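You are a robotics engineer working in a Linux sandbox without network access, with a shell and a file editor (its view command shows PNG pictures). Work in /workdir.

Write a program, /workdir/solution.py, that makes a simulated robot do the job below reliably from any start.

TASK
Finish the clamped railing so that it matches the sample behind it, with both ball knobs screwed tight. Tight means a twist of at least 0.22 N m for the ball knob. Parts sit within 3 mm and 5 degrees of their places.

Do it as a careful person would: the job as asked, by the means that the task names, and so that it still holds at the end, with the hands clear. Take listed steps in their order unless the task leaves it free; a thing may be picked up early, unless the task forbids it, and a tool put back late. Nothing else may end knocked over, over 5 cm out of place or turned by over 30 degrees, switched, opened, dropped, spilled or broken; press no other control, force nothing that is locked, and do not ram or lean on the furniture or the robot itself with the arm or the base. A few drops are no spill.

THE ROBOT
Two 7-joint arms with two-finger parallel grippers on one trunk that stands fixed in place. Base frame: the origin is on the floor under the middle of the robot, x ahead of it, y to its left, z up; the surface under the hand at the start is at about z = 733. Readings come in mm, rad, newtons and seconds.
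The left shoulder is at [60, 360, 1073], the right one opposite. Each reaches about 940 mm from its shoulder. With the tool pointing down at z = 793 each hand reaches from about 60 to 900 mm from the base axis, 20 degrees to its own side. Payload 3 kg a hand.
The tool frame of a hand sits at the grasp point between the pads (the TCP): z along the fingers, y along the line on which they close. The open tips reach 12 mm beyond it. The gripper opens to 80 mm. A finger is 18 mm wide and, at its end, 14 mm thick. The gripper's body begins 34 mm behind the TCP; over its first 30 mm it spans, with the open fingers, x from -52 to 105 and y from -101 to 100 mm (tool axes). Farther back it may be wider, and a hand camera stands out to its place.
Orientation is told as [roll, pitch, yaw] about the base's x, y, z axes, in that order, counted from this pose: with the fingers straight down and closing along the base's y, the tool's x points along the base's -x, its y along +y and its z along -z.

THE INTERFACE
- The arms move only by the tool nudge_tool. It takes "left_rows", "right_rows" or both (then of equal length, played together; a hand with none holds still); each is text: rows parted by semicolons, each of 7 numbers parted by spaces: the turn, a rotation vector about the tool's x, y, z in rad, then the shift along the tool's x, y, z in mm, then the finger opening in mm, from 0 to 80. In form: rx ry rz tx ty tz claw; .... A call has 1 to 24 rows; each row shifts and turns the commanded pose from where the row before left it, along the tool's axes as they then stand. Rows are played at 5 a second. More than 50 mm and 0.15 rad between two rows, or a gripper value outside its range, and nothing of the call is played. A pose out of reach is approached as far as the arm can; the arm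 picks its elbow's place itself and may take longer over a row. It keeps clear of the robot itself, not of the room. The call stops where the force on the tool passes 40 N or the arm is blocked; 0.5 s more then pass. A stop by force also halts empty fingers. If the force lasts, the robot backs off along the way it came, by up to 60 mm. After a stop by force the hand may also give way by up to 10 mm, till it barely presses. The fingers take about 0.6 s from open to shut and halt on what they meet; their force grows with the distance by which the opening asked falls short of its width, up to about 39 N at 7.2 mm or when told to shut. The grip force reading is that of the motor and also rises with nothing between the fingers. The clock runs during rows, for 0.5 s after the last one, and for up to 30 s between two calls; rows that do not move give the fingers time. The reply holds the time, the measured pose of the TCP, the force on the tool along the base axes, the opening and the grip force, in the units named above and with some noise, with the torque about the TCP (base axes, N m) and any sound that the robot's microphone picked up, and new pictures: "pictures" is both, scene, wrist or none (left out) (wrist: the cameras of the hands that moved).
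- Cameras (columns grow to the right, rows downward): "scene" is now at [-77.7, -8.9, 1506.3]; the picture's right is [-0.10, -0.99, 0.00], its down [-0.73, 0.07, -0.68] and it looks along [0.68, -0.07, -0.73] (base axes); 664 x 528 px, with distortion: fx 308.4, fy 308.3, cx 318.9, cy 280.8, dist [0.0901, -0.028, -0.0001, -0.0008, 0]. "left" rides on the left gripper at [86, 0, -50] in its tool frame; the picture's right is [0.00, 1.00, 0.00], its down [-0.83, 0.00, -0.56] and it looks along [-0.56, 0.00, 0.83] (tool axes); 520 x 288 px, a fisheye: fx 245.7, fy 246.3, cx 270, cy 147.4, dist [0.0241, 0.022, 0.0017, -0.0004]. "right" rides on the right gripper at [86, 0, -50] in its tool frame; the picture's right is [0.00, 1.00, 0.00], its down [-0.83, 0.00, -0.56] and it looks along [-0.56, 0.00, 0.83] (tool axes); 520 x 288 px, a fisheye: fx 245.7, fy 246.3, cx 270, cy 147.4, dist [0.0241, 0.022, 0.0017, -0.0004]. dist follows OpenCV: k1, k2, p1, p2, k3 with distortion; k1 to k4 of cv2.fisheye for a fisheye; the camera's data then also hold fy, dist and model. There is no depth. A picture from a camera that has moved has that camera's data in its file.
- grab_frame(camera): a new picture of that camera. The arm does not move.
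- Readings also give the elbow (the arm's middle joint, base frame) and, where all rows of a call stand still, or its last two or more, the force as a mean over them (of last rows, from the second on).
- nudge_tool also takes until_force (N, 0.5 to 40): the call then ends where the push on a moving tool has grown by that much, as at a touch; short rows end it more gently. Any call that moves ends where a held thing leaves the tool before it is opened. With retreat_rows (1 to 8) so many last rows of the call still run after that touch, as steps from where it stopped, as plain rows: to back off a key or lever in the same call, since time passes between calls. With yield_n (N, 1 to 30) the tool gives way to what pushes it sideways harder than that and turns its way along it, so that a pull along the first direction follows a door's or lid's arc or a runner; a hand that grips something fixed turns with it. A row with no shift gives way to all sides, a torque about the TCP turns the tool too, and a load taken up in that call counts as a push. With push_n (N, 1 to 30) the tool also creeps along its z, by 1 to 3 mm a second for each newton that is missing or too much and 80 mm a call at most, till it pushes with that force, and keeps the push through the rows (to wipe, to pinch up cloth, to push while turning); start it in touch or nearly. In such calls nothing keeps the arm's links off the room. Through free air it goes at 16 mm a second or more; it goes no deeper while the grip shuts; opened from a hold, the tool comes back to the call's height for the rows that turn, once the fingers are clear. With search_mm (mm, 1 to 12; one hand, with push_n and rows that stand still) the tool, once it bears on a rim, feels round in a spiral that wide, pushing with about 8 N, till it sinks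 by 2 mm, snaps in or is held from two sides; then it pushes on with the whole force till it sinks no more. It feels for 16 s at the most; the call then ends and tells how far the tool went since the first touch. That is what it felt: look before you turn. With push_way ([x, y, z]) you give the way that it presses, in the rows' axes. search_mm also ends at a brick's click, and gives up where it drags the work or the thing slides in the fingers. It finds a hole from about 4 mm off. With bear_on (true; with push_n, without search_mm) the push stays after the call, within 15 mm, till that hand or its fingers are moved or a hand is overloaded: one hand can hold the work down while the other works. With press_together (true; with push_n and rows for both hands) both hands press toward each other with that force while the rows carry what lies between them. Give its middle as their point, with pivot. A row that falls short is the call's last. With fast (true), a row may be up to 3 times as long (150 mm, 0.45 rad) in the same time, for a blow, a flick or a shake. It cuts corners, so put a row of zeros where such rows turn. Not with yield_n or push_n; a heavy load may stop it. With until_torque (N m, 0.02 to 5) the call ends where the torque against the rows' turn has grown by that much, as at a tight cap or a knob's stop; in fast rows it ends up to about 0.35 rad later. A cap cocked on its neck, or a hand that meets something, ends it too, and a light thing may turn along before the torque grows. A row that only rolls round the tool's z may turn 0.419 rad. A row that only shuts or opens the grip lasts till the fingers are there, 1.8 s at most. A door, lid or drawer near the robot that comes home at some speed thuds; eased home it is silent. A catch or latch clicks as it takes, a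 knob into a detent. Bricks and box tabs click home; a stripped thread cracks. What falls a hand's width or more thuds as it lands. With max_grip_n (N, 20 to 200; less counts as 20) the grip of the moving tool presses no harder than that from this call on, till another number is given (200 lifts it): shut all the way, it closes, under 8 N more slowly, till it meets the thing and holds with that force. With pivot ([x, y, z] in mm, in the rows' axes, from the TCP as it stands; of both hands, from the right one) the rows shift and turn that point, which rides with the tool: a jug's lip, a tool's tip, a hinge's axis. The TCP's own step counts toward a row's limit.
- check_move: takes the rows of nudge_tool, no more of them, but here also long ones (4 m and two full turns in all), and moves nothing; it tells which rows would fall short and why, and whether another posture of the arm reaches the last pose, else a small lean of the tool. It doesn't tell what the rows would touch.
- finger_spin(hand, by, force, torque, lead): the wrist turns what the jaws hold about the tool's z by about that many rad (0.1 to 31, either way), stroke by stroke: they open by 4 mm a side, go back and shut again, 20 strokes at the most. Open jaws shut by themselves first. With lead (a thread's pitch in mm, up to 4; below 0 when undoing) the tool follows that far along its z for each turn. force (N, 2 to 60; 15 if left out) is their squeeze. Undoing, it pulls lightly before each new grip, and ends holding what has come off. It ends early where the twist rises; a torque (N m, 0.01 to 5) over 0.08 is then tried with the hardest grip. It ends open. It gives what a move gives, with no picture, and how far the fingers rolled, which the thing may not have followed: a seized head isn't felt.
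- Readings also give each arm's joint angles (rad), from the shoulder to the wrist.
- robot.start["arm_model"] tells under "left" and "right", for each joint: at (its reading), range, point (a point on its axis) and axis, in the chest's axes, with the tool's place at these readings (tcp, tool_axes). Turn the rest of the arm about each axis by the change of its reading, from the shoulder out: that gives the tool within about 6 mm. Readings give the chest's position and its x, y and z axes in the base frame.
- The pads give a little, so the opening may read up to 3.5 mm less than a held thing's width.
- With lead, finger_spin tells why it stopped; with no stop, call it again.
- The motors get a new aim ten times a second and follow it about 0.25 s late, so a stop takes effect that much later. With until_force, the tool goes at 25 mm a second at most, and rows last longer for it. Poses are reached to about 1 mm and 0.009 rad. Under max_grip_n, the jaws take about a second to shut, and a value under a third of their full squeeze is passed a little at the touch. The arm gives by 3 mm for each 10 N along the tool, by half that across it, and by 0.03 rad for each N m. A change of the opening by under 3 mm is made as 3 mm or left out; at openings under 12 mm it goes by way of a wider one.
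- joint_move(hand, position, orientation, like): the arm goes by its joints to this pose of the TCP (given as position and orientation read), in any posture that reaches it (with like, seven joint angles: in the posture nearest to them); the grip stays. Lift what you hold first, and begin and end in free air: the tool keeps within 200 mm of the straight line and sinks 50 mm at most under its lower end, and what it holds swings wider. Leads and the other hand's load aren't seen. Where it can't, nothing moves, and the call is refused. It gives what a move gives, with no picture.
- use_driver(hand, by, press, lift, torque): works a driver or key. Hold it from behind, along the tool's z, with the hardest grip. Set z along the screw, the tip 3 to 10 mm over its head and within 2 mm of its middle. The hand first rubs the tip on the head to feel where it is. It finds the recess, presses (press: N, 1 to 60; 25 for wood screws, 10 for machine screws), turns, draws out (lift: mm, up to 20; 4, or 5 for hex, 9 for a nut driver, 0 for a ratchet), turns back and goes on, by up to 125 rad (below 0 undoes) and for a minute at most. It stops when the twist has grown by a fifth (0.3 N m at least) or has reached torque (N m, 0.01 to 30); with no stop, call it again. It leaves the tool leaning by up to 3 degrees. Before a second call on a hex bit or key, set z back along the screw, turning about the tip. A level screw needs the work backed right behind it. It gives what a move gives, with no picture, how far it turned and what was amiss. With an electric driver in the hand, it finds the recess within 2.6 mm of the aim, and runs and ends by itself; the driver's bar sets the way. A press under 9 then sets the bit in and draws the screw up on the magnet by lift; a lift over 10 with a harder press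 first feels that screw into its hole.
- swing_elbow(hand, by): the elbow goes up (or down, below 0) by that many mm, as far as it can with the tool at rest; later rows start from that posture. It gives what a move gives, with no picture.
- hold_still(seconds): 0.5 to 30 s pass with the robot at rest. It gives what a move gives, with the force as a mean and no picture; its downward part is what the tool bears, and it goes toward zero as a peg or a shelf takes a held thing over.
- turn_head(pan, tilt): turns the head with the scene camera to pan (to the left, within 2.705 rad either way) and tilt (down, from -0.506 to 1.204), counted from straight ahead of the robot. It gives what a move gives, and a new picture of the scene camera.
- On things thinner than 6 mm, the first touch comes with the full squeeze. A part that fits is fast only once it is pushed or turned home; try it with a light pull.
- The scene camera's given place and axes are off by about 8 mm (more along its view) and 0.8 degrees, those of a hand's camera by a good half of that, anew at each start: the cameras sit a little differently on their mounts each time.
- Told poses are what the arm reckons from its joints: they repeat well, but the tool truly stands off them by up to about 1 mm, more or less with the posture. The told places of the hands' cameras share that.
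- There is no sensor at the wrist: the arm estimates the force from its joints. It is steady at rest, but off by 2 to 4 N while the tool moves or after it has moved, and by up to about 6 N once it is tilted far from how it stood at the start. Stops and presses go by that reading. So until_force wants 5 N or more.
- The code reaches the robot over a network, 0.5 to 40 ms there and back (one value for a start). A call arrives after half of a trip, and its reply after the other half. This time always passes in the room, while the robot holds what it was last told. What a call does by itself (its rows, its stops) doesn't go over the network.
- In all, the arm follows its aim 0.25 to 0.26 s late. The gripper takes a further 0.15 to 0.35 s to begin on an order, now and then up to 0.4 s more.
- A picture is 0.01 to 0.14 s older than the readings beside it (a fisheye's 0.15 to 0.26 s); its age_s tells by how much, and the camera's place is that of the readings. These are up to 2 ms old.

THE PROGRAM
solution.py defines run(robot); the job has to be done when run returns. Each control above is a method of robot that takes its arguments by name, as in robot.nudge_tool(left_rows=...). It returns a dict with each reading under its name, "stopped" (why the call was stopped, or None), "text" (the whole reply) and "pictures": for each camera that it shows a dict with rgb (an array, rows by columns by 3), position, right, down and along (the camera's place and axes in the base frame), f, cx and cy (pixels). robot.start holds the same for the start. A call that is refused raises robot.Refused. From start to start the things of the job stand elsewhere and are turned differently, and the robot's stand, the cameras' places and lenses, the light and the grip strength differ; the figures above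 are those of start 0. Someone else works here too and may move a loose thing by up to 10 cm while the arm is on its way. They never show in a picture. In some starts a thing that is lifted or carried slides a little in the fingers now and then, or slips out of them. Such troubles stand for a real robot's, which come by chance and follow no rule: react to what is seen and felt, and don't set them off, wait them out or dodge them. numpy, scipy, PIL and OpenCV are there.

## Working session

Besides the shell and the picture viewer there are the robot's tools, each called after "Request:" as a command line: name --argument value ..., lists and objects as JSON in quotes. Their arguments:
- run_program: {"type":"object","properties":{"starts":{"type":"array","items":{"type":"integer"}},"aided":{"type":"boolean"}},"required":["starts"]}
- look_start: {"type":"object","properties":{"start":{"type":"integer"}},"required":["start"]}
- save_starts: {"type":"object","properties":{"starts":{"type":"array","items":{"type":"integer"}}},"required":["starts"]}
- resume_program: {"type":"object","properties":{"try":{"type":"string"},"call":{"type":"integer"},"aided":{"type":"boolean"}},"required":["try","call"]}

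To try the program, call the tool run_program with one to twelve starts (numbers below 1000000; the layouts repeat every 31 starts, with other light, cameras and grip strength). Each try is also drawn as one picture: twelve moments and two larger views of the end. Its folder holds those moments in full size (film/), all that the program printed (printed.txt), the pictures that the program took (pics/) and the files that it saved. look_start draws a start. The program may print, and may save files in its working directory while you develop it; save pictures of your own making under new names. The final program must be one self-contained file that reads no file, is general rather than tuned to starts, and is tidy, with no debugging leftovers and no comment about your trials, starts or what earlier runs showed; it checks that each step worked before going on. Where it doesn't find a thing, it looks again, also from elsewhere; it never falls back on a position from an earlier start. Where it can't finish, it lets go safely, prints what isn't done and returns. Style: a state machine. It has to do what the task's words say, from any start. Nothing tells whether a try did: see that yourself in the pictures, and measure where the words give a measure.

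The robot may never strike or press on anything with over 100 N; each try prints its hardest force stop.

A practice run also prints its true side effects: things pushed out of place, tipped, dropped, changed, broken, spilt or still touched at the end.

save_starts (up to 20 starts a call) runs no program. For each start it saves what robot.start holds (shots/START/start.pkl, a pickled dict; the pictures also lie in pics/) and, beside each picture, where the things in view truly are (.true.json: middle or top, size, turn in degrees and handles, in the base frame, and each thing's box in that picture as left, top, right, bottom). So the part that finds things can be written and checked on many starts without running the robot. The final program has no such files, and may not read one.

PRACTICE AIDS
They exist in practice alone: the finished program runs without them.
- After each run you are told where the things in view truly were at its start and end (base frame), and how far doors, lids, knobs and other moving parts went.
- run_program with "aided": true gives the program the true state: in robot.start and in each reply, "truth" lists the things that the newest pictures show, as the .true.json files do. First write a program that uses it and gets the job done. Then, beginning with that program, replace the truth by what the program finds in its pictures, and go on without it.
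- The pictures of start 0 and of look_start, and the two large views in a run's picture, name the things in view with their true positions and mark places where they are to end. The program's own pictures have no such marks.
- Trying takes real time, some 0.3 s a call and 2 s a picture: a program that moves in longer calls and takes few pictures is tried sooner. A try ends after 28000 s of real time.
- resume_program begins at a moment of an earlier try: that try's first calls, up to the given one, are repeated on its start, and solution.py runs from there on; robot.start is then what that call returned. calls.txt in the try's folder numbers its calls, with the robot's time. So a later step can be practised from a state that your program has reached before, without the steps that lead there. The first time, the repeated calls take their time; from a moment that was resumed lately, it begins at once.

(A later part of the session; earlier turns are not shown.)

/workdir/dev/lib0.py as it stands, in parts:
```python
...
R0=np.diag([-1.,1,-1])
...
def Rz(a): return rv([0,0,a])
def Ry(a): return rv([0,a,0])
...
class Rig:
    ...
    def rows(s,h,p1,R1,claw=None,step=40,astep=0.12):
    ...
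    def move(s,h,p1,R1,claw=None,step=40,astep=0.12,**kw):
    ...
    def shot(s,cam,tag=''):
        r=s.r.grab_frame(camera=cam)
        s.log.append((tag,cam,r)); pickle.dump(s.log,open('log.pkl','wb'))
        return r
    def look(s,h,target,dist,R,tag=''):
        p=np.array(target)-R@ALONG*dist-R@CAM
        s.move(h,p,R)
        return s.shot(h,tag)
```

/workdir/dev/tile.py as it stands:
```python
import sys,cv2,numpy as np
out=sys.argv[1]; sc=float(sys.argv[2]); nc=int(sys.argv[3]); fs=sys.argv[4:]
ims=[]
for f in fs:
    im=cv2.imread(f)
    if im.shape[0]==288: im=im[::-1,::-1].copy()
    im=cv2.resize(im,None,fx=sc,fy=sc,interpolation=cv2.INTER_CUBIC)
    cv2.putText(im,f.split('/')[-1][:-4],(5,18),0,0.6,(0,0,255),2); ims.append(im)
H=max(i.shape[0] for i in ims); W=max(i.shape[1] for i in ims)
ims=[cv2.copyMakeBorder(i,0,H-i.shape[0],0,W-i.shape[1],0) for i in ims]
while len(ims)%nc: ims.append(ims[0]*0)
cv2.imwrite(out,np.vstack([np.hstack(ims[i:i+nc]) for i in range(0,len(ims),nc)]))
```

View /workdir/dev/b.png

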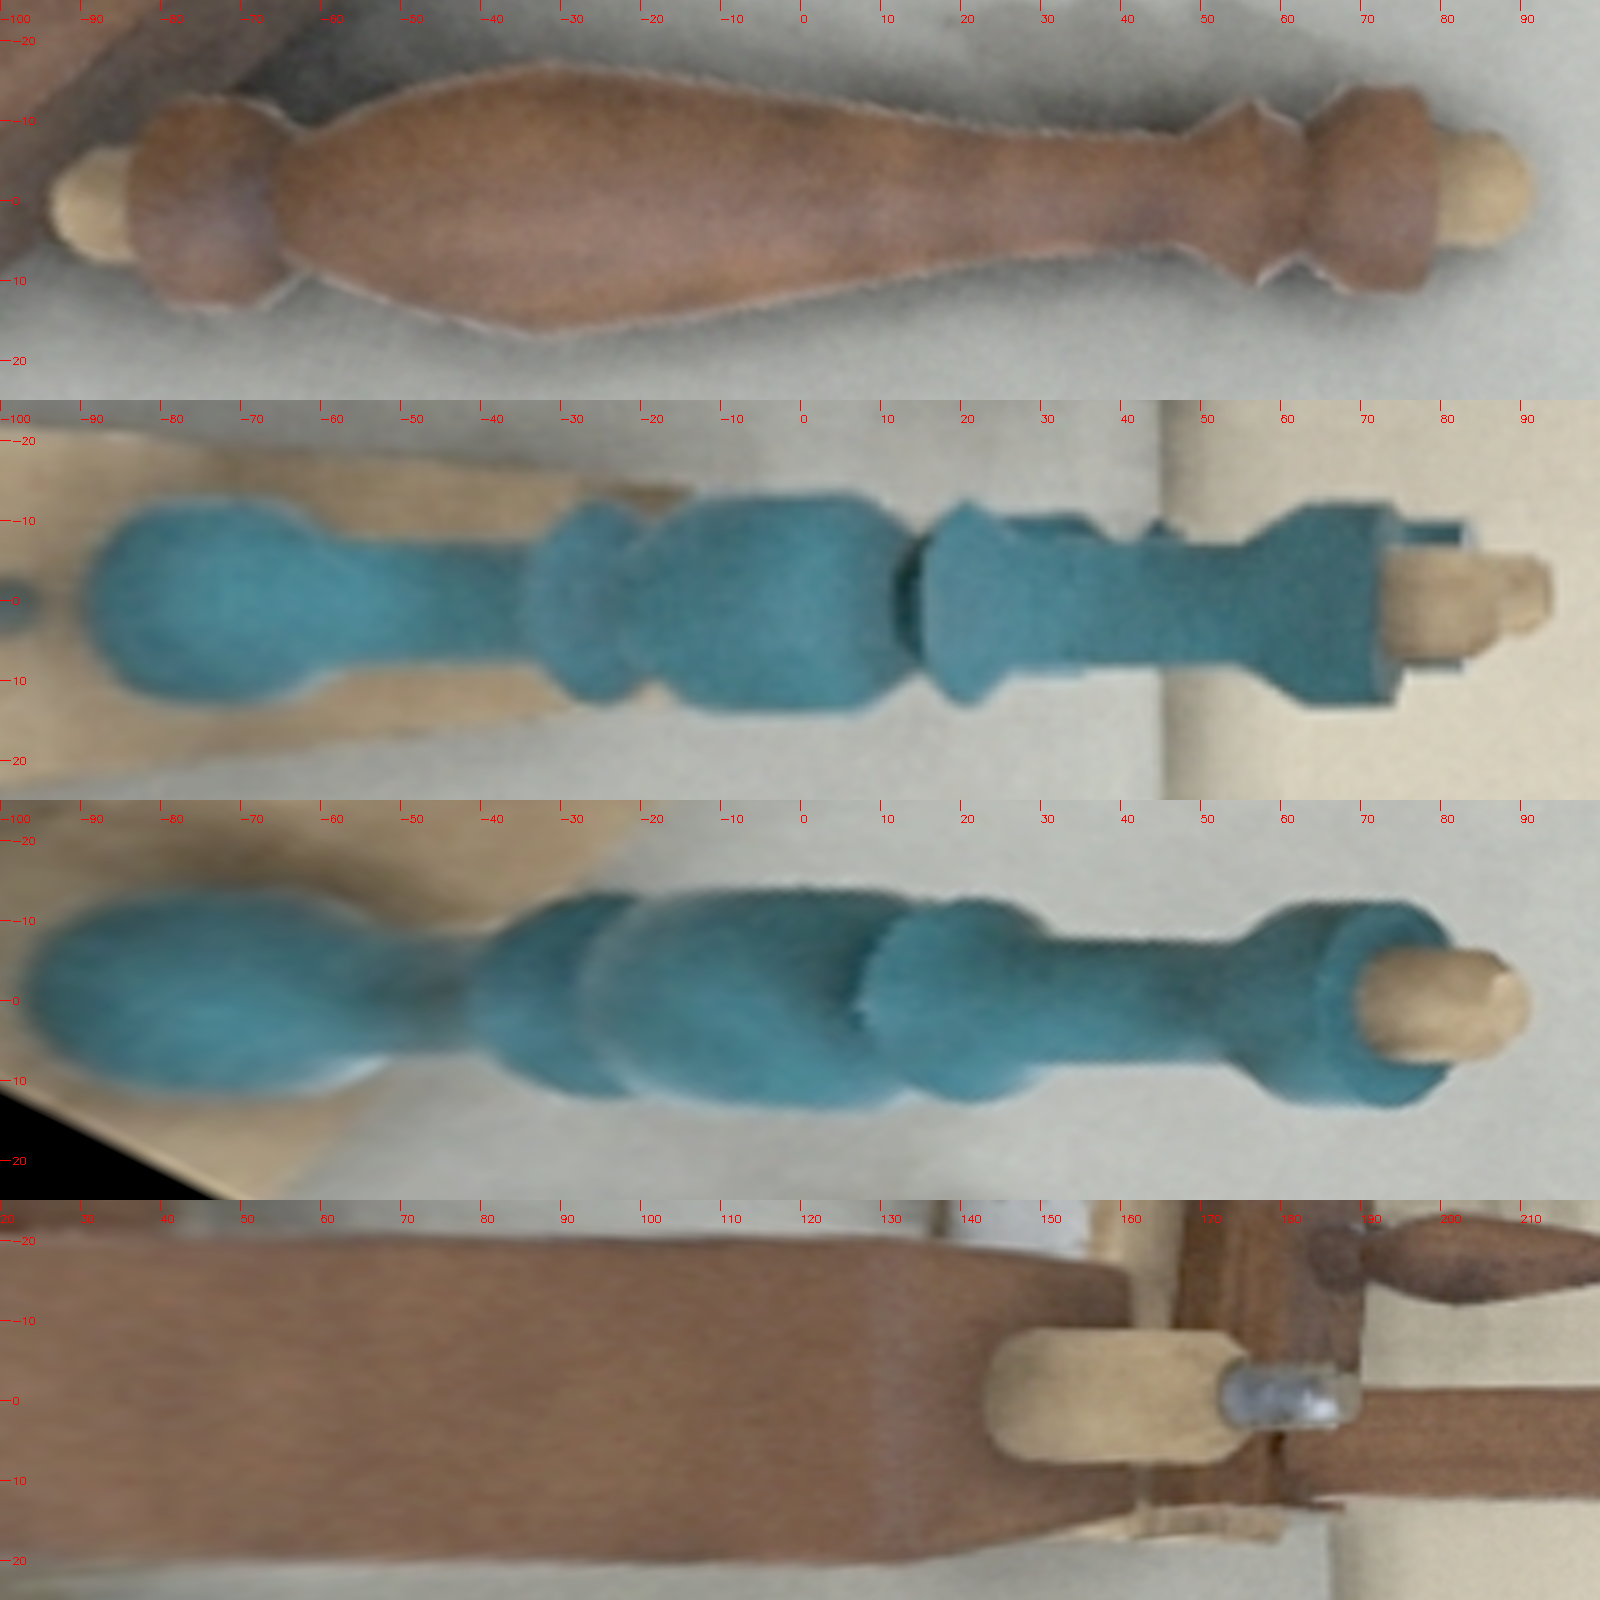

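```bash
cd /workdir
cat dev/lib0.py > solution.py; cat >> solution.py <<'E'
def T(r):
    for t in r.get('truth',[]): print('   ',t['name'],t['centre'],t['yaw'],t['tilt'],t['foot_top_z'])
def run(robot):
    g=Rig(robot)
    def raw(h,rows,**kw):
        g.last=robot.nudge_tool(**{h+'_rows':rows},**kw); r=g.last
        print(rows[:60],'->',r[h+'_position'],r[h+'_orientation'],r[h+'_contact_force'],r[h+'_gripper_width'],r[h+'_gripper_force'],r['time_s'],r['stopped']); return r
    g.move('left',[520,150,1100],R0)
    g.move('right',[500,-300,1100],R0)
    for i in range(3): raw('right','0 0 0 0 0 0 80')
    for i in range(5): raw('right','0 0 0 0.5 0 0 80')
    for i in range(5): raw('right','0 0 0 -0.5 0 0 80')
    for i in range(3): raw('right','0 0 0 0 0.5 0.5 80')
    for i in range(3): raw('right','0 0 0 0 -0.5 -0.5 80')
    print(robot.check_move(right_rows='0 0 0 -500 0 0 80'))
    # look at the left hand
    Rl=Rz(np.pi/2)@Ry(-0.9)@R0
    g.move('right',[500,-400,1100],Rz(np.pi/2)@R0)
    g.look('right',[520,150,1160],330,Rl,'handside')
    g.move('left',[520,150,1100],Rz(-np.pi/2)@R0); g.shot('right','handA')
    g.move('left',[520,150,1100],R0)
    g.move('left',[520,150,1100],Rz(np.pi/2)@R0,claw=30); g.shot('right','handB'); g.shot('left','claw30')
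    g.move('left',[520,350,1100],R0,claw=0);  g.shot('left','claw0')
    g.move('right',[560,-400,1100],R0)
    # teal
    g.move('right',[660,-410,960],R0,claw=45); g.shot('right','tealabove')
    g.move('right',[660,-410,897],R0); g.shot('right','tealat')
    raw('right','0 0 0 0 0 0 0;0 0 0 0 0 0 0'); g.claw['right']=0; T(g.shot('right','tealgrip'))
    g.move('right',[660,-410,930],R0,step=5)
    g.move('right',[660,-410,1000],R0)
    g.move('right',[600,-410,1000],R0)
    g.move('right',[600,-156,1000],R0)
    g.move('right',[690,-156,960],R0); T(g.shot('right','tealover'))
    g.move('right',[690,-156,935],R0); T(g.shot('right','tealover2'))
    g.move('right',[690,-156,905],R0,step=3,until_force=10); T(g.shot('right','tealin')); print(g.last['text'])
    raw('right','0 0 0 0 0 0 45;0 0 0 0 0 0 45'); g.claw['right']=45
    g.move('right',[690,-156,1000],R0); T(g.shot('right','tealdone'))
E
```

```text
(no output)
```

Request:
run_program --starts '[0]' --aided true

```text
start 0: the program ran to its end; ended at 56 s after 53 calls; force stops 0; side effects: none; picture: runs/005_start0/film.png
truly, at the start (base frame, mm): brown vase baluster middle [463.0, -63.0, 749.0], turned -34.0 degrees; teal bobbin baluster middle [660.0, -410.0, 828.0], turned -90.0 degrees; brown vase baluster middle [792.0, 26.0, 749.0], turned -166.0 degrees; teal bobbin baluster middle [730.0, -410.0, 828.0], turned -90.0 degrees; brown vase baluster middle [820.0, 231.0, 749.0], turned 36.0 degrees; top rail middle [555.0, -91.0, 746.0], turned -84.0 degrees; ball knob middle [497.0, -349.0, 757.0], turned -84.0 degrees; ball knob middle [645.0, -516.0, 757.0], turned -97.0 degrees
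truly, at the end (base frame, mm): brown vase baluster middle [463.0, -63.0, 749.0], turned -34.0 degrees; teal bobbin baluster middle [690.0, -156.0, 844.0], turned -91.0 degrees; brown vase baluster middle [792.0, 26.0, 749.0], turned -166.0 degrees; teal bobbin baluster middle [730.0, -410.0, 828.0], turned -90.0 degrees; brown vase baluster middle [820.0, 231.0, 749.0], turned 36.0 degrees; top rail middle [555.0, -91.0, 746.0], turned -84.0 degrees; ball knob middle [497.0, -349.0, 757.0], turned -84.0 degrees; ball knob middle [645.0, -516.0, 757.0], turned -97.0 degrees; finished railing sample middle [938.0, -130.0, 892.0], turned -102.0 degrees
] w 25.8 t 53.9
    brown vase baluster [463.0, -63.0, 749.0] -34.0 92 [726.0, 771.0]
    teal bobbin baluster [691.0, -156.0, 844.0] -91.0 0 [755.0, 933.0]
    brown vase baluster [792.0, 26.0, 749.0] -166.0 92 [726.0, 771.0]
    teal bobbin baluster [730.0, -410.0, 828.0] -90.0 0 [739.0, 917.0]
    brown vase baluster [820.0, 231.0, 749.0] 36.0 92 [726.0, 771.0]
    top rail [555.0, -91.0, 746.0] -84.0 0 [733.0, 759.0]
    ball knob [497.0, -349.0, 757.0] -84.0 0 [733.0, 781.0]
    ball knob [645.0, -516.0, 757.0] -97.0 0 [733.0, 781.0]
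    finished railing sample [938.0, -130.0, 892.0] -102.0 0 [733.0, 1051.0]
time_s: 53.9
left_position: [520.4, 349.9, 1099.5]
left_orientation: [-0.005, 0.003, 0.006]
left_contact_force: [0.7, -0.5, -0.6]
left_wrist_torque: [-0.11, 0.11, -0.06]
left_gripper_width: 0.0
left_gripper_force: 30.4
left_joint angles: [0.194, -0.286, -0.161, 2.302, -0.044, 1.124, 0.063]
left_elbow: [52.1, 375.1, 1399.0]
right_position: [690.8, -155.6, 912.1]
right_orientation: [0.0, 0.0, -0.002]
right_contact_force: [-1.1, 0.6, 0.7]
right_wrist_torque: [0.05, -0.01, -0.06]
right_gripper_width: 25.8
right_gripper_force: 38.7
right_joint angles: [0.255, 0.524, 0.066, 1.754, -0.044, 0.866, 0.342]
right_elbow: [281.1, -297.1, 1305.0]
right joints allow a turn about the tool's z of: [2.269, -4.363]
chest position: [0.2, -0.1, 1072.8]
chest axes: [[1.0, 0.0, 0.0], [0.0, 1.0, 0.0], [0.0, 0.0, 1.0]]
head pan, tilt: [-0.103, 0.822]
stopped in row 10 (right hand): the force on the tool changed by as much as was asked; the commanded pose now lies on the row's line, as far along as the tool got
0 0 0 0 0 0 45;0 0 0 0 0 0 45 -> [690.7, -155.6, 912.1] [0.0, 0.0, -0.002] [-1.3, 0.6, 0.4] 44.8 0.1 55.2 None
right at [ 689.4 -156.9 1000. ] err [-0.6 -0.9  0. ] [ 0.     0.    -0.002] q [0.25, 0.407, 0.072, 1.696, -0.033, 1.038, 0.335] F [-0.9, 0.4, -0.2] w 44.8 t 56.4
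    brown vase baluster [463.0, -63.0, 749.0] -34.0 92 [726.0, 771.0]
    teal bobbin baluster [690.0, -156.0, 844.0] -91.0 0 [755.0, 933.0]
    brown vase baluster [792.0, 26.0, 749.0] -166.0 92 [726.0, 771.0]
    teal bobbin baluster [730.0, -410.0, 828.0] -90.0 0 [739.0, 917.0]
    brown vase baluster [820.0, 231.0, 749.0] 36.0 92 [726.0, 771.0]
    top rail [555.0, -91.0, 746.0] -84.0 0 [733.0, 759.0]
    ball knob [497.0, -349.0, 757.0] -84.0 0 [733.0, 781.0]
    ball knob [645.0, -516.0, 757.0] -97.0 0 [733.0, 781.0]
    finished railing sample [938.0, -130.0, 892.0] -102.0 0 [733.0, 1051.0]
```

```bash
cd /workdir; grep -v '^    ' runs/005_start0/printed.txt | head -48 | cut -c1-260; ls runs/005_start0/pics/*.png; P=runs/005_start0/pics; python3 dev/tile.py dev/a.png 1.25 3 $(ls $P/*.png | grep -v 000_)
```

```text
left at [ 520.   150.1 1099.8] err [ 0.   0.1 -0.2] [-0.002  0.     0.002] q [0.34, -0.148, 0.084, 2.162, 0.014, 1.126, 0.419] F [-0.4, 0.1, 0.3] w 80.2 t 1.2
right at [ 500.2 -300.1 1100.2] err [ 0.2 -0.1  0.2] [0.002 0.002 0.   ] q [0.113, -0.337, 0.019, 2.354, 0.009, 1.121, 0.129] F [0.1, 2.1, 0.5] w 80.2 t 2.4
0 0 0 0 0 0 80 -> [499.9, -300.1, 1100.7] [-0.002, -0.002, -0.002] [-0.3, 0.6, 0.7] 80.2 0.0 3.1 None
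0 0 0 0 0 0 80 -> [499.9, -300.0, 1100.6] [-0.002, -0.002, -0.002] [-0.3, 0.7, 0.6] 80.2 0.0 3.8 None
0 0 0 0 0 0 80 -> [499.9, -300.0, 1100.7] [-0.002, -0.002, -0.002] [-0.2, 0.8, 0.7] 80.2 0.0 4.5 None
0 0 0 0.5 0 0 80 -> [499.9, -300.0, 1100.7] [-0.002, -0.002, -0.002] [-0.4, 0.7, 0.7] 80.2 0.1 5.2 None
0 0 0 0.5 0 0 80 -> [498.8, -299.9, 1100.5] [-0.002, -0.002, 0.0] [0.4, 0.6, 0.5] 80.2 0.1 5.9 None
0 0 0 0.5 0 0 80 -> [498.9, -299.9, 1100.5] [-0.002, -0.002, 0.0] [0.6, 0.6, 0.7] 80.2 0.0 6.6 None
0 0 0 0.5 0 0 80 -> [497.9, -299.9, 1100.4] [-0.002, -0.002, 0.0] [-0.2, 0.8, 0.2] 80.2 0.2 7.3 None
0 0 0 0.5 0 0 80 -> [497.9, -299.9, 1100.4] [-0.002, -0.002, 0.0] [-0.2, 0.7, 0.2] 80.2 0.0 8.1 None
0 0 0 -0.5 0 0 80 -> [497.9, -299.9, 1100.4] [-0.002, -0.002, 0.0] [-0.1, 0.6, 0.3] 80.2 0.1 8.8 None
0 0 0 -0.5 0 0 80 -> [497.9, -299.9, 1100.4] [-0.002, -0.002, 0.0] [-0.1, 0.6, 0.2] 80.2 0.1 9.5 None
0 0 0 -0.5 0 0 80 -> [499.0, -300.0, 1100.4] [-0.002, -0.002, 0.0] [-0.9, 1.0, 0.7] 80.2 0.2 10.2 None
0 0 0 -0.5 0 0 80 -> [498.9, -299.9, 1100.5] [-0.002, -0.002, 0.0] [-1.3, 0.8, 0.7] 80.2 0.1 10.9 None
0 0 0 -0.5 0 0 80 -> [500.1, -300.1, 1100.4] [-0.002, -0.002, 0.0] [-1.9, 1.9, -0.6] 80.2 0.0 11.6 None
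0 0 0 0 0.5 0.5 80 -> [500.0, -298.9, 1099.4] [-0.002, -0.002, 0.0] [-1.6, 1.1, 1.1] 80.2 0.0 12.3 None
0 0 0 0 0.5 0.5 80 -> [500.1, -299.0, 1099.4] [-0.002, -0.002, 0.0] [-1.7, 1.2, 1.1] 80.2 0.0 13.0 None
0 0 0 0 0.5 0.5 80 -> [500.1, -298.0, 1098.5] [-0.002, -0.002, 0.0] [-1.6, 0.3, 1.0] 80.2 0.0 13.8 None
0 0 0 0 -0.5 -0.5 80 -> [500.1, -299.2, 1099.4] [-0.002, -0.002, 0.0] [-1.4, 0.2, -0.2] 80.2 0.1 14.5 None
0 0 0 0 -0.5 -0.5 80 -> [500.1, -299.1, 1099.3] [-0.002, -0.002, 0.0] [-1.3, 0.1, -0.1] 80.2 0.1 15.2 None
0 0 0 0 -0.5 -0.5 80 -> [500.1, -300.1, 1100.7] [-0.002, -0.002, 0.0] [-0.9, -0.1, -0.4] 80.2 0.1 15.9 None
{'stopped': None, 'text': 'right hand would fall short: row 1 (row 1: the arm is stretched; short by 174.0 mm and 0.0 rad; no clear posture reaches the last pose from here)', 'right hand would fall short': 'row 1 (row 1: the arm is stretched; short by 174.0 mm
right at [ 499.6 -399.5 1099.2] err [-0.4  0.5 -0.8] [0.003 0.003 0.002] q [0.248, -0.358, -0.311, 2.358, -0.115, 1.133, -1.567] F [0.2, -1.1, -0.8] w 80.2 t 19.2
right at [ 520.7  -86.7 1221.2] err [ 0.7 -0.3 -0.6] [ 0.001 -0.006  0.002] q [0.606, -0.267, -0.267, 2.155, 0.892, 1.082, -1.611] F [0.6, 1.7, -0.9] w 80.2 t 21.5
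left at [ 519.9  150.1 1099.9] err [-0.1  0.1 -0.1] [-0.002 -0.    -0.005] q [0.426, -0.147, 0.002, 2.161, 0.0, 1.127, -1.148] F [0.5, -0.4, -0.8] w 80.2 t 24.9
left at [ 519.8  150.1 1099.8] err [-0.2  0.1 -0.2] [0.005 0.002 0.007] q [0.319, -0.148, 0.106, 2.162, 0.01, 1.126, 0.426] F [-0.4, -0.1, -0.4] w 80.2 t 28.2
left at [ 519.7  149.9 1099.9] err [-0.3 -0.1 -0.1] [-0.003  0.002 -0.005] q [0.211, -0.152, 0.208, 2.164, 0.031, 1.124, 1.97] F [-0.4, 0.1, -0.6] w 29.6 t 31.5
left at [ 520.4  350.1 1099.4] err [ 0.4  0.1 -0.6] [-0.005 -0.003  0.002] q [0.194, -0.286, -0.162, 2.302, -0.044, 1.126, 0.059] F [0.1, -1.2, -1.2] w 0.0 t 35.0
right at [ 560.2 -400.4 1099.5] err [ 0.2 -0.4 -0.5] [ 0.003 -0.002 -0.002] q [0.04, -0.159, -0.115, 2.175, -0.017, 1.126, -0.066] F [-1.6, -0.3, -1.6] w 80.2 t 38.6
right at [ 659.4 -410.   959.8] err [-0.6  0.  -0.2] [ 0.003 -0.004 -0.002] q [0.024, 0.29, -0.115, 1.986, 0.047, 0.873, -0.113] F [-0.5, 1.0, -0.5] w 44.8 t 40.1
right at [ 660.2 -409.4  896.1] err [ 0.2  0.6 -0.9] [-0.004  0.001  0.007] q [0.021, 0.391, -0.105, 2.023, 0.056, 0.728, -0.126] F [-1.3, 0.6, -1.1] w 44.8 t 41.2
0 0 0 0 0 0 0;0 0 0 0 0 0 0 -> [660.1, -409.6, 896.3] [-0.004, -0.001, 0.007] [-1.5, 0.4, -0.5] 25.8 39.0 42.6 None
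right at [ 660.  -409.5  930.3] err [0.  0.5 0.3] [-0.004  0.002 -0.002] q [0.024, 0.332, -0.112, 2.011, 0.047, 0.799, -0.112] F [-0.3, 0.3, -3.2] w 25.8 t 44.5
right at [ 660.5 -410.9  999.8] err [ 0.5 -0.9 -0.2] [ 0.005  0.002 -0.002] q [0.023, 0.234, -0.113, 1.955, 0.038, 0.955, -0.11] F [0.0, -1.3, -1.2] w 25.8 t 45.4
right at [ 599.5 -410.2  999.7] err [-0.5 -0.2 -0.3] [-0.003 -0.004 -0.002] q [0.026, 0.066, -0.119, 2.18, 0.005, 0.899, -0.094] F [1.1, -0.3, -0.5] w 25.8 t 47.1
right at [ 599.7 -155.9 1000.9] err [-0.3  0.1  0.9] [ 0.003 -0.002  0.005] q [0.271, 0.162, 0.094, 2.051, -0.014, 0.93, 0.367] F [0.1, -0.1, -0.7] w 25.8 t 49.0
right at [ 690.4 -156.   959.9] err [ 0.4  0.  -0.1] [-0.     0.005 -0.002] q [0.251, 0.454, 0.07, 1.735, -0.038, 0.951, 0.339] F [-2.0, 0.2, -0.3] w 25.8 t 50.2
right at [ 690.4 -156.2  934.5] err [ 0.4 -0.2 -0.5] [ 0.     0.    -0.002] q [0.253, 0.489, 0.068, 1.747, -0.042, 0.908, 0.34] F [-0.8, 1.1, -0.4] w 25.8 t 51.1
STOP stopped in row 10 (right hand): the force on the tool changed by as much as was asked; the commanded pose now lies on the row's line, as far along as the tool got
right at [ 690.8 -155.6  912.1] err [0.8 0.4 7.1] [ 0.     0.    -0.002] q [0.255, 0.524, 0.066, 1.754, -0.044, 0.866, 0.342] F [-1.1, 0.6, 0.7] w 25.8 t 53.9
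time_s: 53.9
left_position: [520.4, 349.9, 1099.5]
left_orientation: [-0.005, 0.003, 0.006]
left_contact_force: [0.7, -0.5, -0.6]
left_wrist_torque: [-0.11, 0.11, -0.06]
left_gripper_width: 0.0
left_gripper_force: 30.4
left_joint angles: [0.194, -0.286, -0.161, 2.302, -0.044, 1.124, 0.063]
runs/005_start0/pics/000_left.png
runs/005_start0/pics/000_right.png
runs/005_start0/pics/000_scene.png
runs/005_start0/pics/028_right.png
runs/005_start0/pics/031_right.png
runs/005_start0/pics/035_right.png
runs/005_start0/pics/036_left.png
runs/005_start0/pics/038_left.png
runs/005_start0/pics/042_right.png
runs/005_start0/pics/044_right.png
runs/005_start0/pics/046_right.png
runs/005_start0/pics/054_right.png
runs/005_start0/pics/056_right.png
runs/005_start0/pics/058_right.png
runs/005_start0/pics/062_right.png
```

View /workdir/dev/a.png

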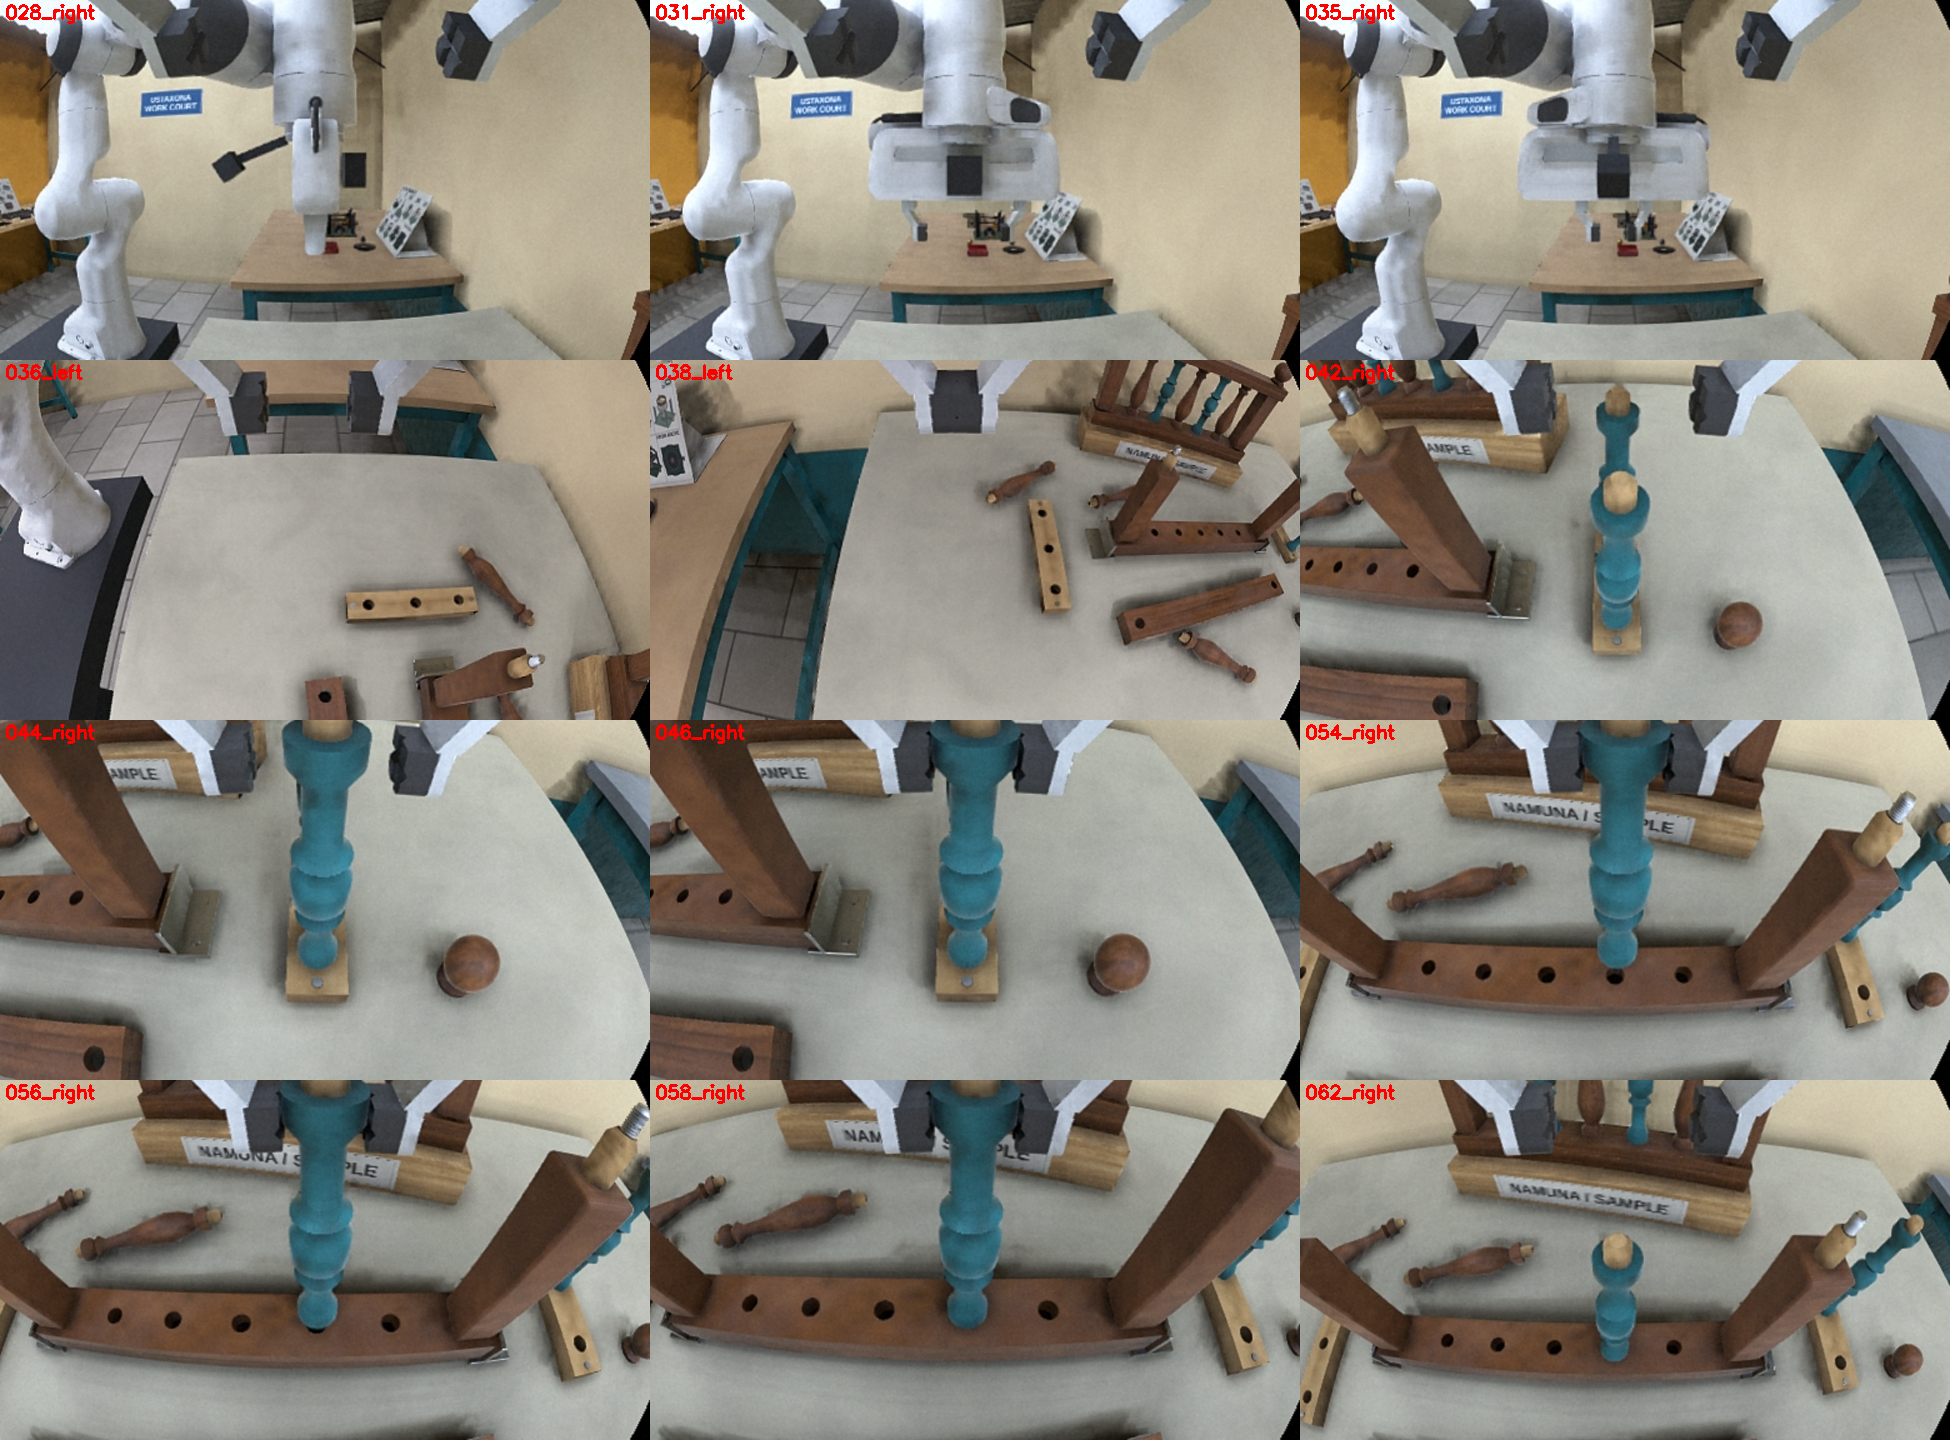

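```bash
cd /workdir
cat > dev/kin0.py <<'E'
import numpy as np,pickle
from scipy.spatial.transform import Rotation as Rot
np.set_printoptions(suppress=True,linewidth=200,precision=3)
d=pickle.load(open('shots/0/start.pkl','rb'))
class Arm:
    def __init__(s,m):
        s.q0=np.array(m['at']); s.lim=np.array(m['range']); s.pt=np.array(m['point'])+[0,0,1073]; s.ax=np.array(m['axis']); s.ax/=np.linalg.norm(s.ax,axis=1)[:,None]
        s.tcp=np.array(m['tcp'])+[0,0,1073]; s.R=np.array(m['tool_axes']).T
    def fk(s,q):
        R=np.eye(3); t=np.zeros(3); P=[];A=[]
        for i in range(7):
            P.append(R@s.pt[i]+t); A.append(R@s.ax[i])
            r=Rot.from_rotvec(s.ax[i]*(q[i]-s.q0[i])).as_matrix()
            t=t+R@(s.pt[i]-r@s.pt[i]); R=R@r
        return R@s.tcp+t,R@s.R,np.array(P),np.array(A)
if __name__=='__main__':
  for h in('left','right'):
    a=Arm(d['arm_model'][h]); p,R,P,A=a.fk(np.zeros(7)); print(h,p,R,P,A,sep='\n')
  a=Arm(d['arm_model']['right'])
  for q in ([0.255, 0.524, 0.066, 1.754, -0.044, 0.866, 0.342],[0.606, -0.267, -0.267, 2.155, 0.892, 1.082, -1.611],[0.016, 0.019, -0.005, 2.635, 0.637, -0.021, -0.625]): print(a.fk(q)[0])
E
python3 dev/kin0.py
cat dev/lib0.py > solution.py; cat >> solution.py <<'E'
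def T(r,keys=('brown','top','ball','teal')):
    for t in r.get('truth',[]):
        if t['name'].split()[0] in keys: print('   ',t['name'],t['centre'],t['yaw'],t['tilt'],t['foot_top_z'])
def frame(z,x):
    z=np.array(z,float); z/=np.linalg.norm(z); x=np.array(x,float); x=x-z*(x@z); x/=np.linalg.norm(x); return np.array([x,np.cross(z,x),z]).T
def run(robot):
    g=Rig(robot)
    def grip(h,w):
        g.claw[h]=w; g.last=r=robot.nudge_tool(**{h+'_rows':f'0 0 0 0 0 0 {w};0 0 0 0 0 0 {w}'})
        print('grip',h,r[h+'_position'],r['left_contact_force'],r['right_contact_force'],r[h+'_gripper_width'],r[h+'_gripper_force'],r['stopped'])
    g.move('right',[500,-450,1100],R0)
    th=np.radians(-124); u=np.array([np.cos(th),np.sin(th),0]); c=np.array([463,-63,749.])
    Ra=frame([0,0,-1],-u); p=c-28*u
    g.move('left',[480,50,1000],Rz(-1.4)@R0)
    g.move('left',p+[0,0,100],Ra,claw=50); g.shot('left','a')
    g.move('left',p+[0,0,1],Ra,step=20); g.shot('left','a'); grip('left',0); g.shot('left','a')
    g.move('left',p+[0,0,150],Ra); T(g.shot('left','a'),('brown',))
    k=np.sqrt(.5); U=np.array([0,-k,k]); Ra=frame([0,-k,-k],-U); P=np.array([480,50,980.])
    g.move('left',P,Ra); T(g.shot('left','a'),('brown',))
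    top=P+U*(28+69); Rb=frame(-U,[0,-k,-k])
    g.move('right',top+U*80,Rb,claw=50); T(g.shot('right','b'),('brown',)); g.shot('scene')
    g.move('right',top,Rb,step=15); g.shot('right','b'); print(g.last['text'])
    grip('right',0); g.shot('right','b'); grip('left',60)
    g.move('left',P-Ra[:,2]*80,Ra);  T(g.shot('right','b'),('brown',)); g.shot('left')
    g.move('left',[500,400,1100],Rz(-1.4)@R0)
    g.move('right',[560,-100,1020],R0); T(g.shot('right','b'),('brown',))
    g.move('right',[690,-100,945],R0); T(g.shot('right','b'),('brown',))
    g.move('right',[690,-100,905],R0,step=3,until_force=10); T(g.shot('right','b'),('brown',))
    grip('right',45)
    g.move('right',[690,-100,1020],R0); T(g.shot('right','b'),('brown',))
E
```

```text
left
[ -27.912  359.984 1979.973]
[[ 1. -0.  0.]
 [ 0.  1.  0.]
 [-0. -0.  1.]]
[[  60.     360.    1073.   ]
 [  60.     360.    1073.   ]
 [  60.042  359.983 1388.955]
 [ 142.523  360.015 1389.034]
 [  60.113  360.029 1772.993]
 [  60.113  360.029 1772.993]
 [ -27.956  360.057 1879.973]]
[[ 0.  0. -1.]
 [-0.  1.  0.]
 [ 0. -0. -1.]
 [ 0.  1. -0.]
 [-0. -0. -1.]
 [ 0.  1. -0.]
 [-0. -0. -1.]]
right
[ -27.971 -360.031 1979.925]
[[ 1. -0.  0.]
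 [ 0.  1.  0.]
 [-0. -0.  1.]]
[[  60.    -360.    1073.   ]
 [  60.    -360.    1073.   ]
 [  60.002 -360.029 1389.029]
 [ 142.536 -360.036 1388.955]
 [  60.011 -359.979 1772.906]
 [  60.011 -359.979 1772.906]
 [ -27.934 -360.015 1879.925]]
[[ 0.  0.  1.]
 [ 0.  1.  0.]
 [-0.  0.  1.]
 [-0.  1. -0.]
 [ 0. -0.  1.]
 [-0.  1. -0.]
 [ 0.  0.  1.]]
[ 690.436 -155.648  911.955]
[ 520.854  -86.391 1221.829]
[ 563.54  -409.389  940.336]
```

Request:
run_program --starts '[0]' --aided true

```text
start 0: the program ran to its end; ended at 36 s after 33 calls; force stops 0; side effects: none; picture: runs/006_start0/film.png
truly, at the start (base frame, mm): brown vase baluster middle [463.0, -63.0, 749.0], turned -34.0 degrees; teal bobbin baluster middle [660.0, -410.0, 828.0], turned -90.0 degrees; brown vase baluster middle [792.0, 26.0, 749.0], turned -166.0 degrees; teal bobbin baluster middle [730.0, -410.0, 828.0], turned -90.0 degrees; brown vase baluster middle [820.0, 231.0, 749.0], turned 36.0 degrees; top rail middle [555.0, -91.0, 746.0], turned -84.0 degrees; ball knob middle [497.0, -349.0, 757.0], turned -84.0 degrees; ball knob middle [645.0, -516.0, 757.0], turned -97.0 degrees
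truly, at the end (base frame, mm): brown vase baluster middle [690.0, -101.0, 844.0], turned -81.0 degrees; teal bobbin baluster middle [660.0, -410.0, 828.0], turned -90.0 degrees; brown vase baluster middle [792.0, 26.0, 749.0], turned -166.0 degrees; teal bobbin baluster middle [730.0, -410.0, 828.0], turned -90.0 degrees; brown vase baluster middle [820.0, 231.0, 749.0], turned 36.0 degrees; top rail middle [555.0, -91.0, 746.0], turned -84.0 degrees; ball knob middle [497.0, -349.0, 757.0], turned -84.0 degrees; ball knob middle [645.0, -516.0, 757.0], turned -97.0 degrees; finished railing sample middle [938.0, -130.0, 892.0], turned -102.0 degrees
0, 0.0], [0.0, 1.0, 0.0001], [0.0, -0.0001, 1.0]]
head pan, tilt: [-0.103, 0.822]
grip right [480.0, -19.8, 1048.2] [0.2, 0.0, -1.4] [0.2, -0.2, -0.7] 24.7 39.5 None
grip left [480.2, 49.4, 980.4] [0.5, -0.3, -0.7] [0.6, 0.1, 0.0] 60.4 0.1 None
left at [ 480.6  107.1 1036.5] err [ 0.6  0.5 -0.1] [-0.003  0.003 -0.001] q [0.017, -0.201, 0.332, 2.48, 1.124, 0.911, -1.983] F [0.1, -0.7, -0.2] w 60.4 t 22.9
    brown vase baluster [480.0, 29.0, 997.0] 6.0 47 [923.0, 1072.0]
    brown vase baluster [792.0, 26.0, 749.0] -166.0 92 [726.0, 771.0]
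    brown vase baluster [820.0, 231.0, 749.0] 36.0 92 [726.0, 771.0]
left at [ 500.5  400.  1100.7] err [0.5 0.  0.7] [ 0.    -0.003 -0.002] q [-0.335, -0.349, 0.225, 2.354, 0.08, 1.131, -1.559] F [-0.7, -0.3, 0.3] w 60.4 t 25.0
right at [ 560.2 -100.  1019.4] err [ 0.2  0.  -0.6] [ 0.004  0.004 -0.007] q [0.66, 0.099, -0.185, 2.086, 0.024, 0.955, 0.468] F [-1.1, 2.5, -0.4] w 24.7 t 28.5
    brown vase baluster [559.0, -100.0, 949.0] -82.0 3 [859.0, 1039.0]
    brown vase baluster [792.0, 26.0, 749.0] -166.0 92 [726.0, 771.0]
    brown vase baluster [820.0, 231.0, 749.0] 36.0 92 [726.0, 771.0]
right at [689.3 -99.  945.3] err [-0.7  1.   0.3] [0.    0.002 0.004] q [0.585, 0.541, -0.227, 1.648, 0.14, 0.969, 0.307] F [-1.7, -1.0, 0.4] w 24.7 t 29.9
    brown vase baluster [688.0, -99.0, 875.0] -81.0 3 [786.0, 965.0]
    brown vase baluster [792.0, 26.0, 749.0] -166.0 92 [726.0, 771.0]
    brown vase baluster [820.0, 231.0, 749.0] 36.0 92 [726.0, 771.0]
STOP stopped in row 14 (right hand): the force on the tool changed by as much as was asked; the commanded pose now lies on the row's line, as far along as the tool got
right at [689.9 -99.7 914.5] err [-0.1  0.3  9.5] [-0.002 -0.007  0.004] q [0.574, 0.586, -0.215, 1.656, 0.15, 0.922, 0.298] F [0.7, -0.9, 0.6] w 24.7 t 33.2
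    brown vase baluster [687.0, -101.0, 844.0] -81.0 1 [755.0, 933.0]
    brown vase baluster [792.0, 26.0, 749.0] -166.0 92 [726.0, 771.0]
    brown vase baluster [820.0, 231.0, 749.0] 36.0 92 [726.0, 771.0]
grip right [689.8, -99.7, 914.4] [-1.0, -1.7, -1.0] [0.3, -1.0, 0.5] 44.8 0.1 None
right at [ 689.3 -100.4 1019.8] err [-0.7 -0.4 -0.2] [ 0.    -0.002 -0.006] q [0.578, 0.459, -0.227, 1.574, 0.112, 1.121, 0.332] F [-1.2, 1.1, -2.1] w 44.8 t 35.6
    brown vase baluster [690.0, -101.0, 844.0] -81.0 0 [755.0, 933.0]
    brown vase baluster [792.0, 26.0, 749.0] -166.0 92 [726.0, 771.0]
    brown vase baluster [820.0, 231.0, 749.0] 36.0 92 [726.0, 771.0]
```

```bash
cd /workdir; grep -v -e '792.0' -e '820.0' runs/006_start0/printed.txt | head -18 | cut -c1-220; P=runs/006_start0/pics; python3 dev/tile.py dev/a.png 1.0 4 $(ls $P/*.png | grep -v -e 000_ -e scene)
```

```text
right at [ 499.5 -450.2 1099.9] err [-0.5 -0.2 -0.1] [0.002 0.002 0.   ] q [-0.017, -0.326, -0.171, 2.339, -0.059, 1.124, -0.155] F [-1.2, 0.7, -0.7] w 80.2 t 1.7
left at [480.4  48.8 999.8] err [ 0.4 -1.2 -0.2] [-0.002 -0.005 -0.005] q [0.475, 0.016, 0.162, 2.244, -0.007, 0.888, -0.763] F [0.3, -1.3, -0.4] w 80.2 t 4.7
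left at [479.8 -40.  849. ] err [ 1.1 -0.2  0. ] [ 0.002 -0.004  0.005] q [0.515, 0.442, 0.243, 2.11, -0.187, 0.609, -1.269] F [1.6, -0.9, -1.4] w 50.2 t 6.7
left at [478.5 -39.7 750.6] err [-0.2  0.1  0.6] [0.003 0.005 0.   ] q [0.578, 0.663, 0.166, 2.061, -0.236, 0.429, -1.241] F [0.1, -0.3, 0.4] w 50.2 t 8.2
grip left [478.3, -39.5, 750.3] [-0.1, -0.4, 0.1] [-0.8, 0.0, -0.9] 32.3 38.6 None
left at [478.2 -39.8 898.8] err [-0.5 -0.  -0.2] [-0.003  0.     0.   ] q [0.492, 0.34, 0.276, 2.11, -0.138, 0.712, -1.307] F [-0.1, -1.3, -0.5] w 32.3 t 11.4
    brown vase baluster [463.0, -62.0, 897.0] -34.0 92 [874.0, 920.0]
left at [480.3  49.5 980.1] err [ 0.3 -0.5  0.1] [-0.     0.002 -0.005] q [0.087, -0.016, 0.424, 2.436, 1.26, 0.712, -2.068] F [-1.1, -0.6, -0.4] w 32.3 t 13.7
    brown vase baluster [480.0, 29.0, 997.0] 6.0 47 [923.0, 1072.0]
right at [ 480.6  -74.5 1106.7] err [0.6 0.7 1.5] [0.    0.006 0.   ] q [0.798, -0.284, -0.349, 2.412, 0.881, 0.826, -1.691] F [0.1, 0.2, 0.2] w 50.2 t 17.3
    brown vase baluster [480.0, 29.0, 998.0] 6.0 47 [923.0, 1072.0]
right at [ 479.9  -19.7 1048.1] err [-0.1 -1.1 -0.5] [ 0.003 -0.005 -0.001] q [0.873, -0.11, -0.305, 2.381, 1.073, 0.707, -1.805] F [0.3, -0.4, -0.7] w 50.2 t 19.1
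time_s: 19.1
left_position: [480.3, 49.4, 980.4]
left_orientation: [0.007, -0.787, -1.58]
left_contact_force: [0.3, 0.0, -1.3]
left_wrist_torque: [-0.19, -0.13, -0.02]
left_gripper_width: 32.3
```

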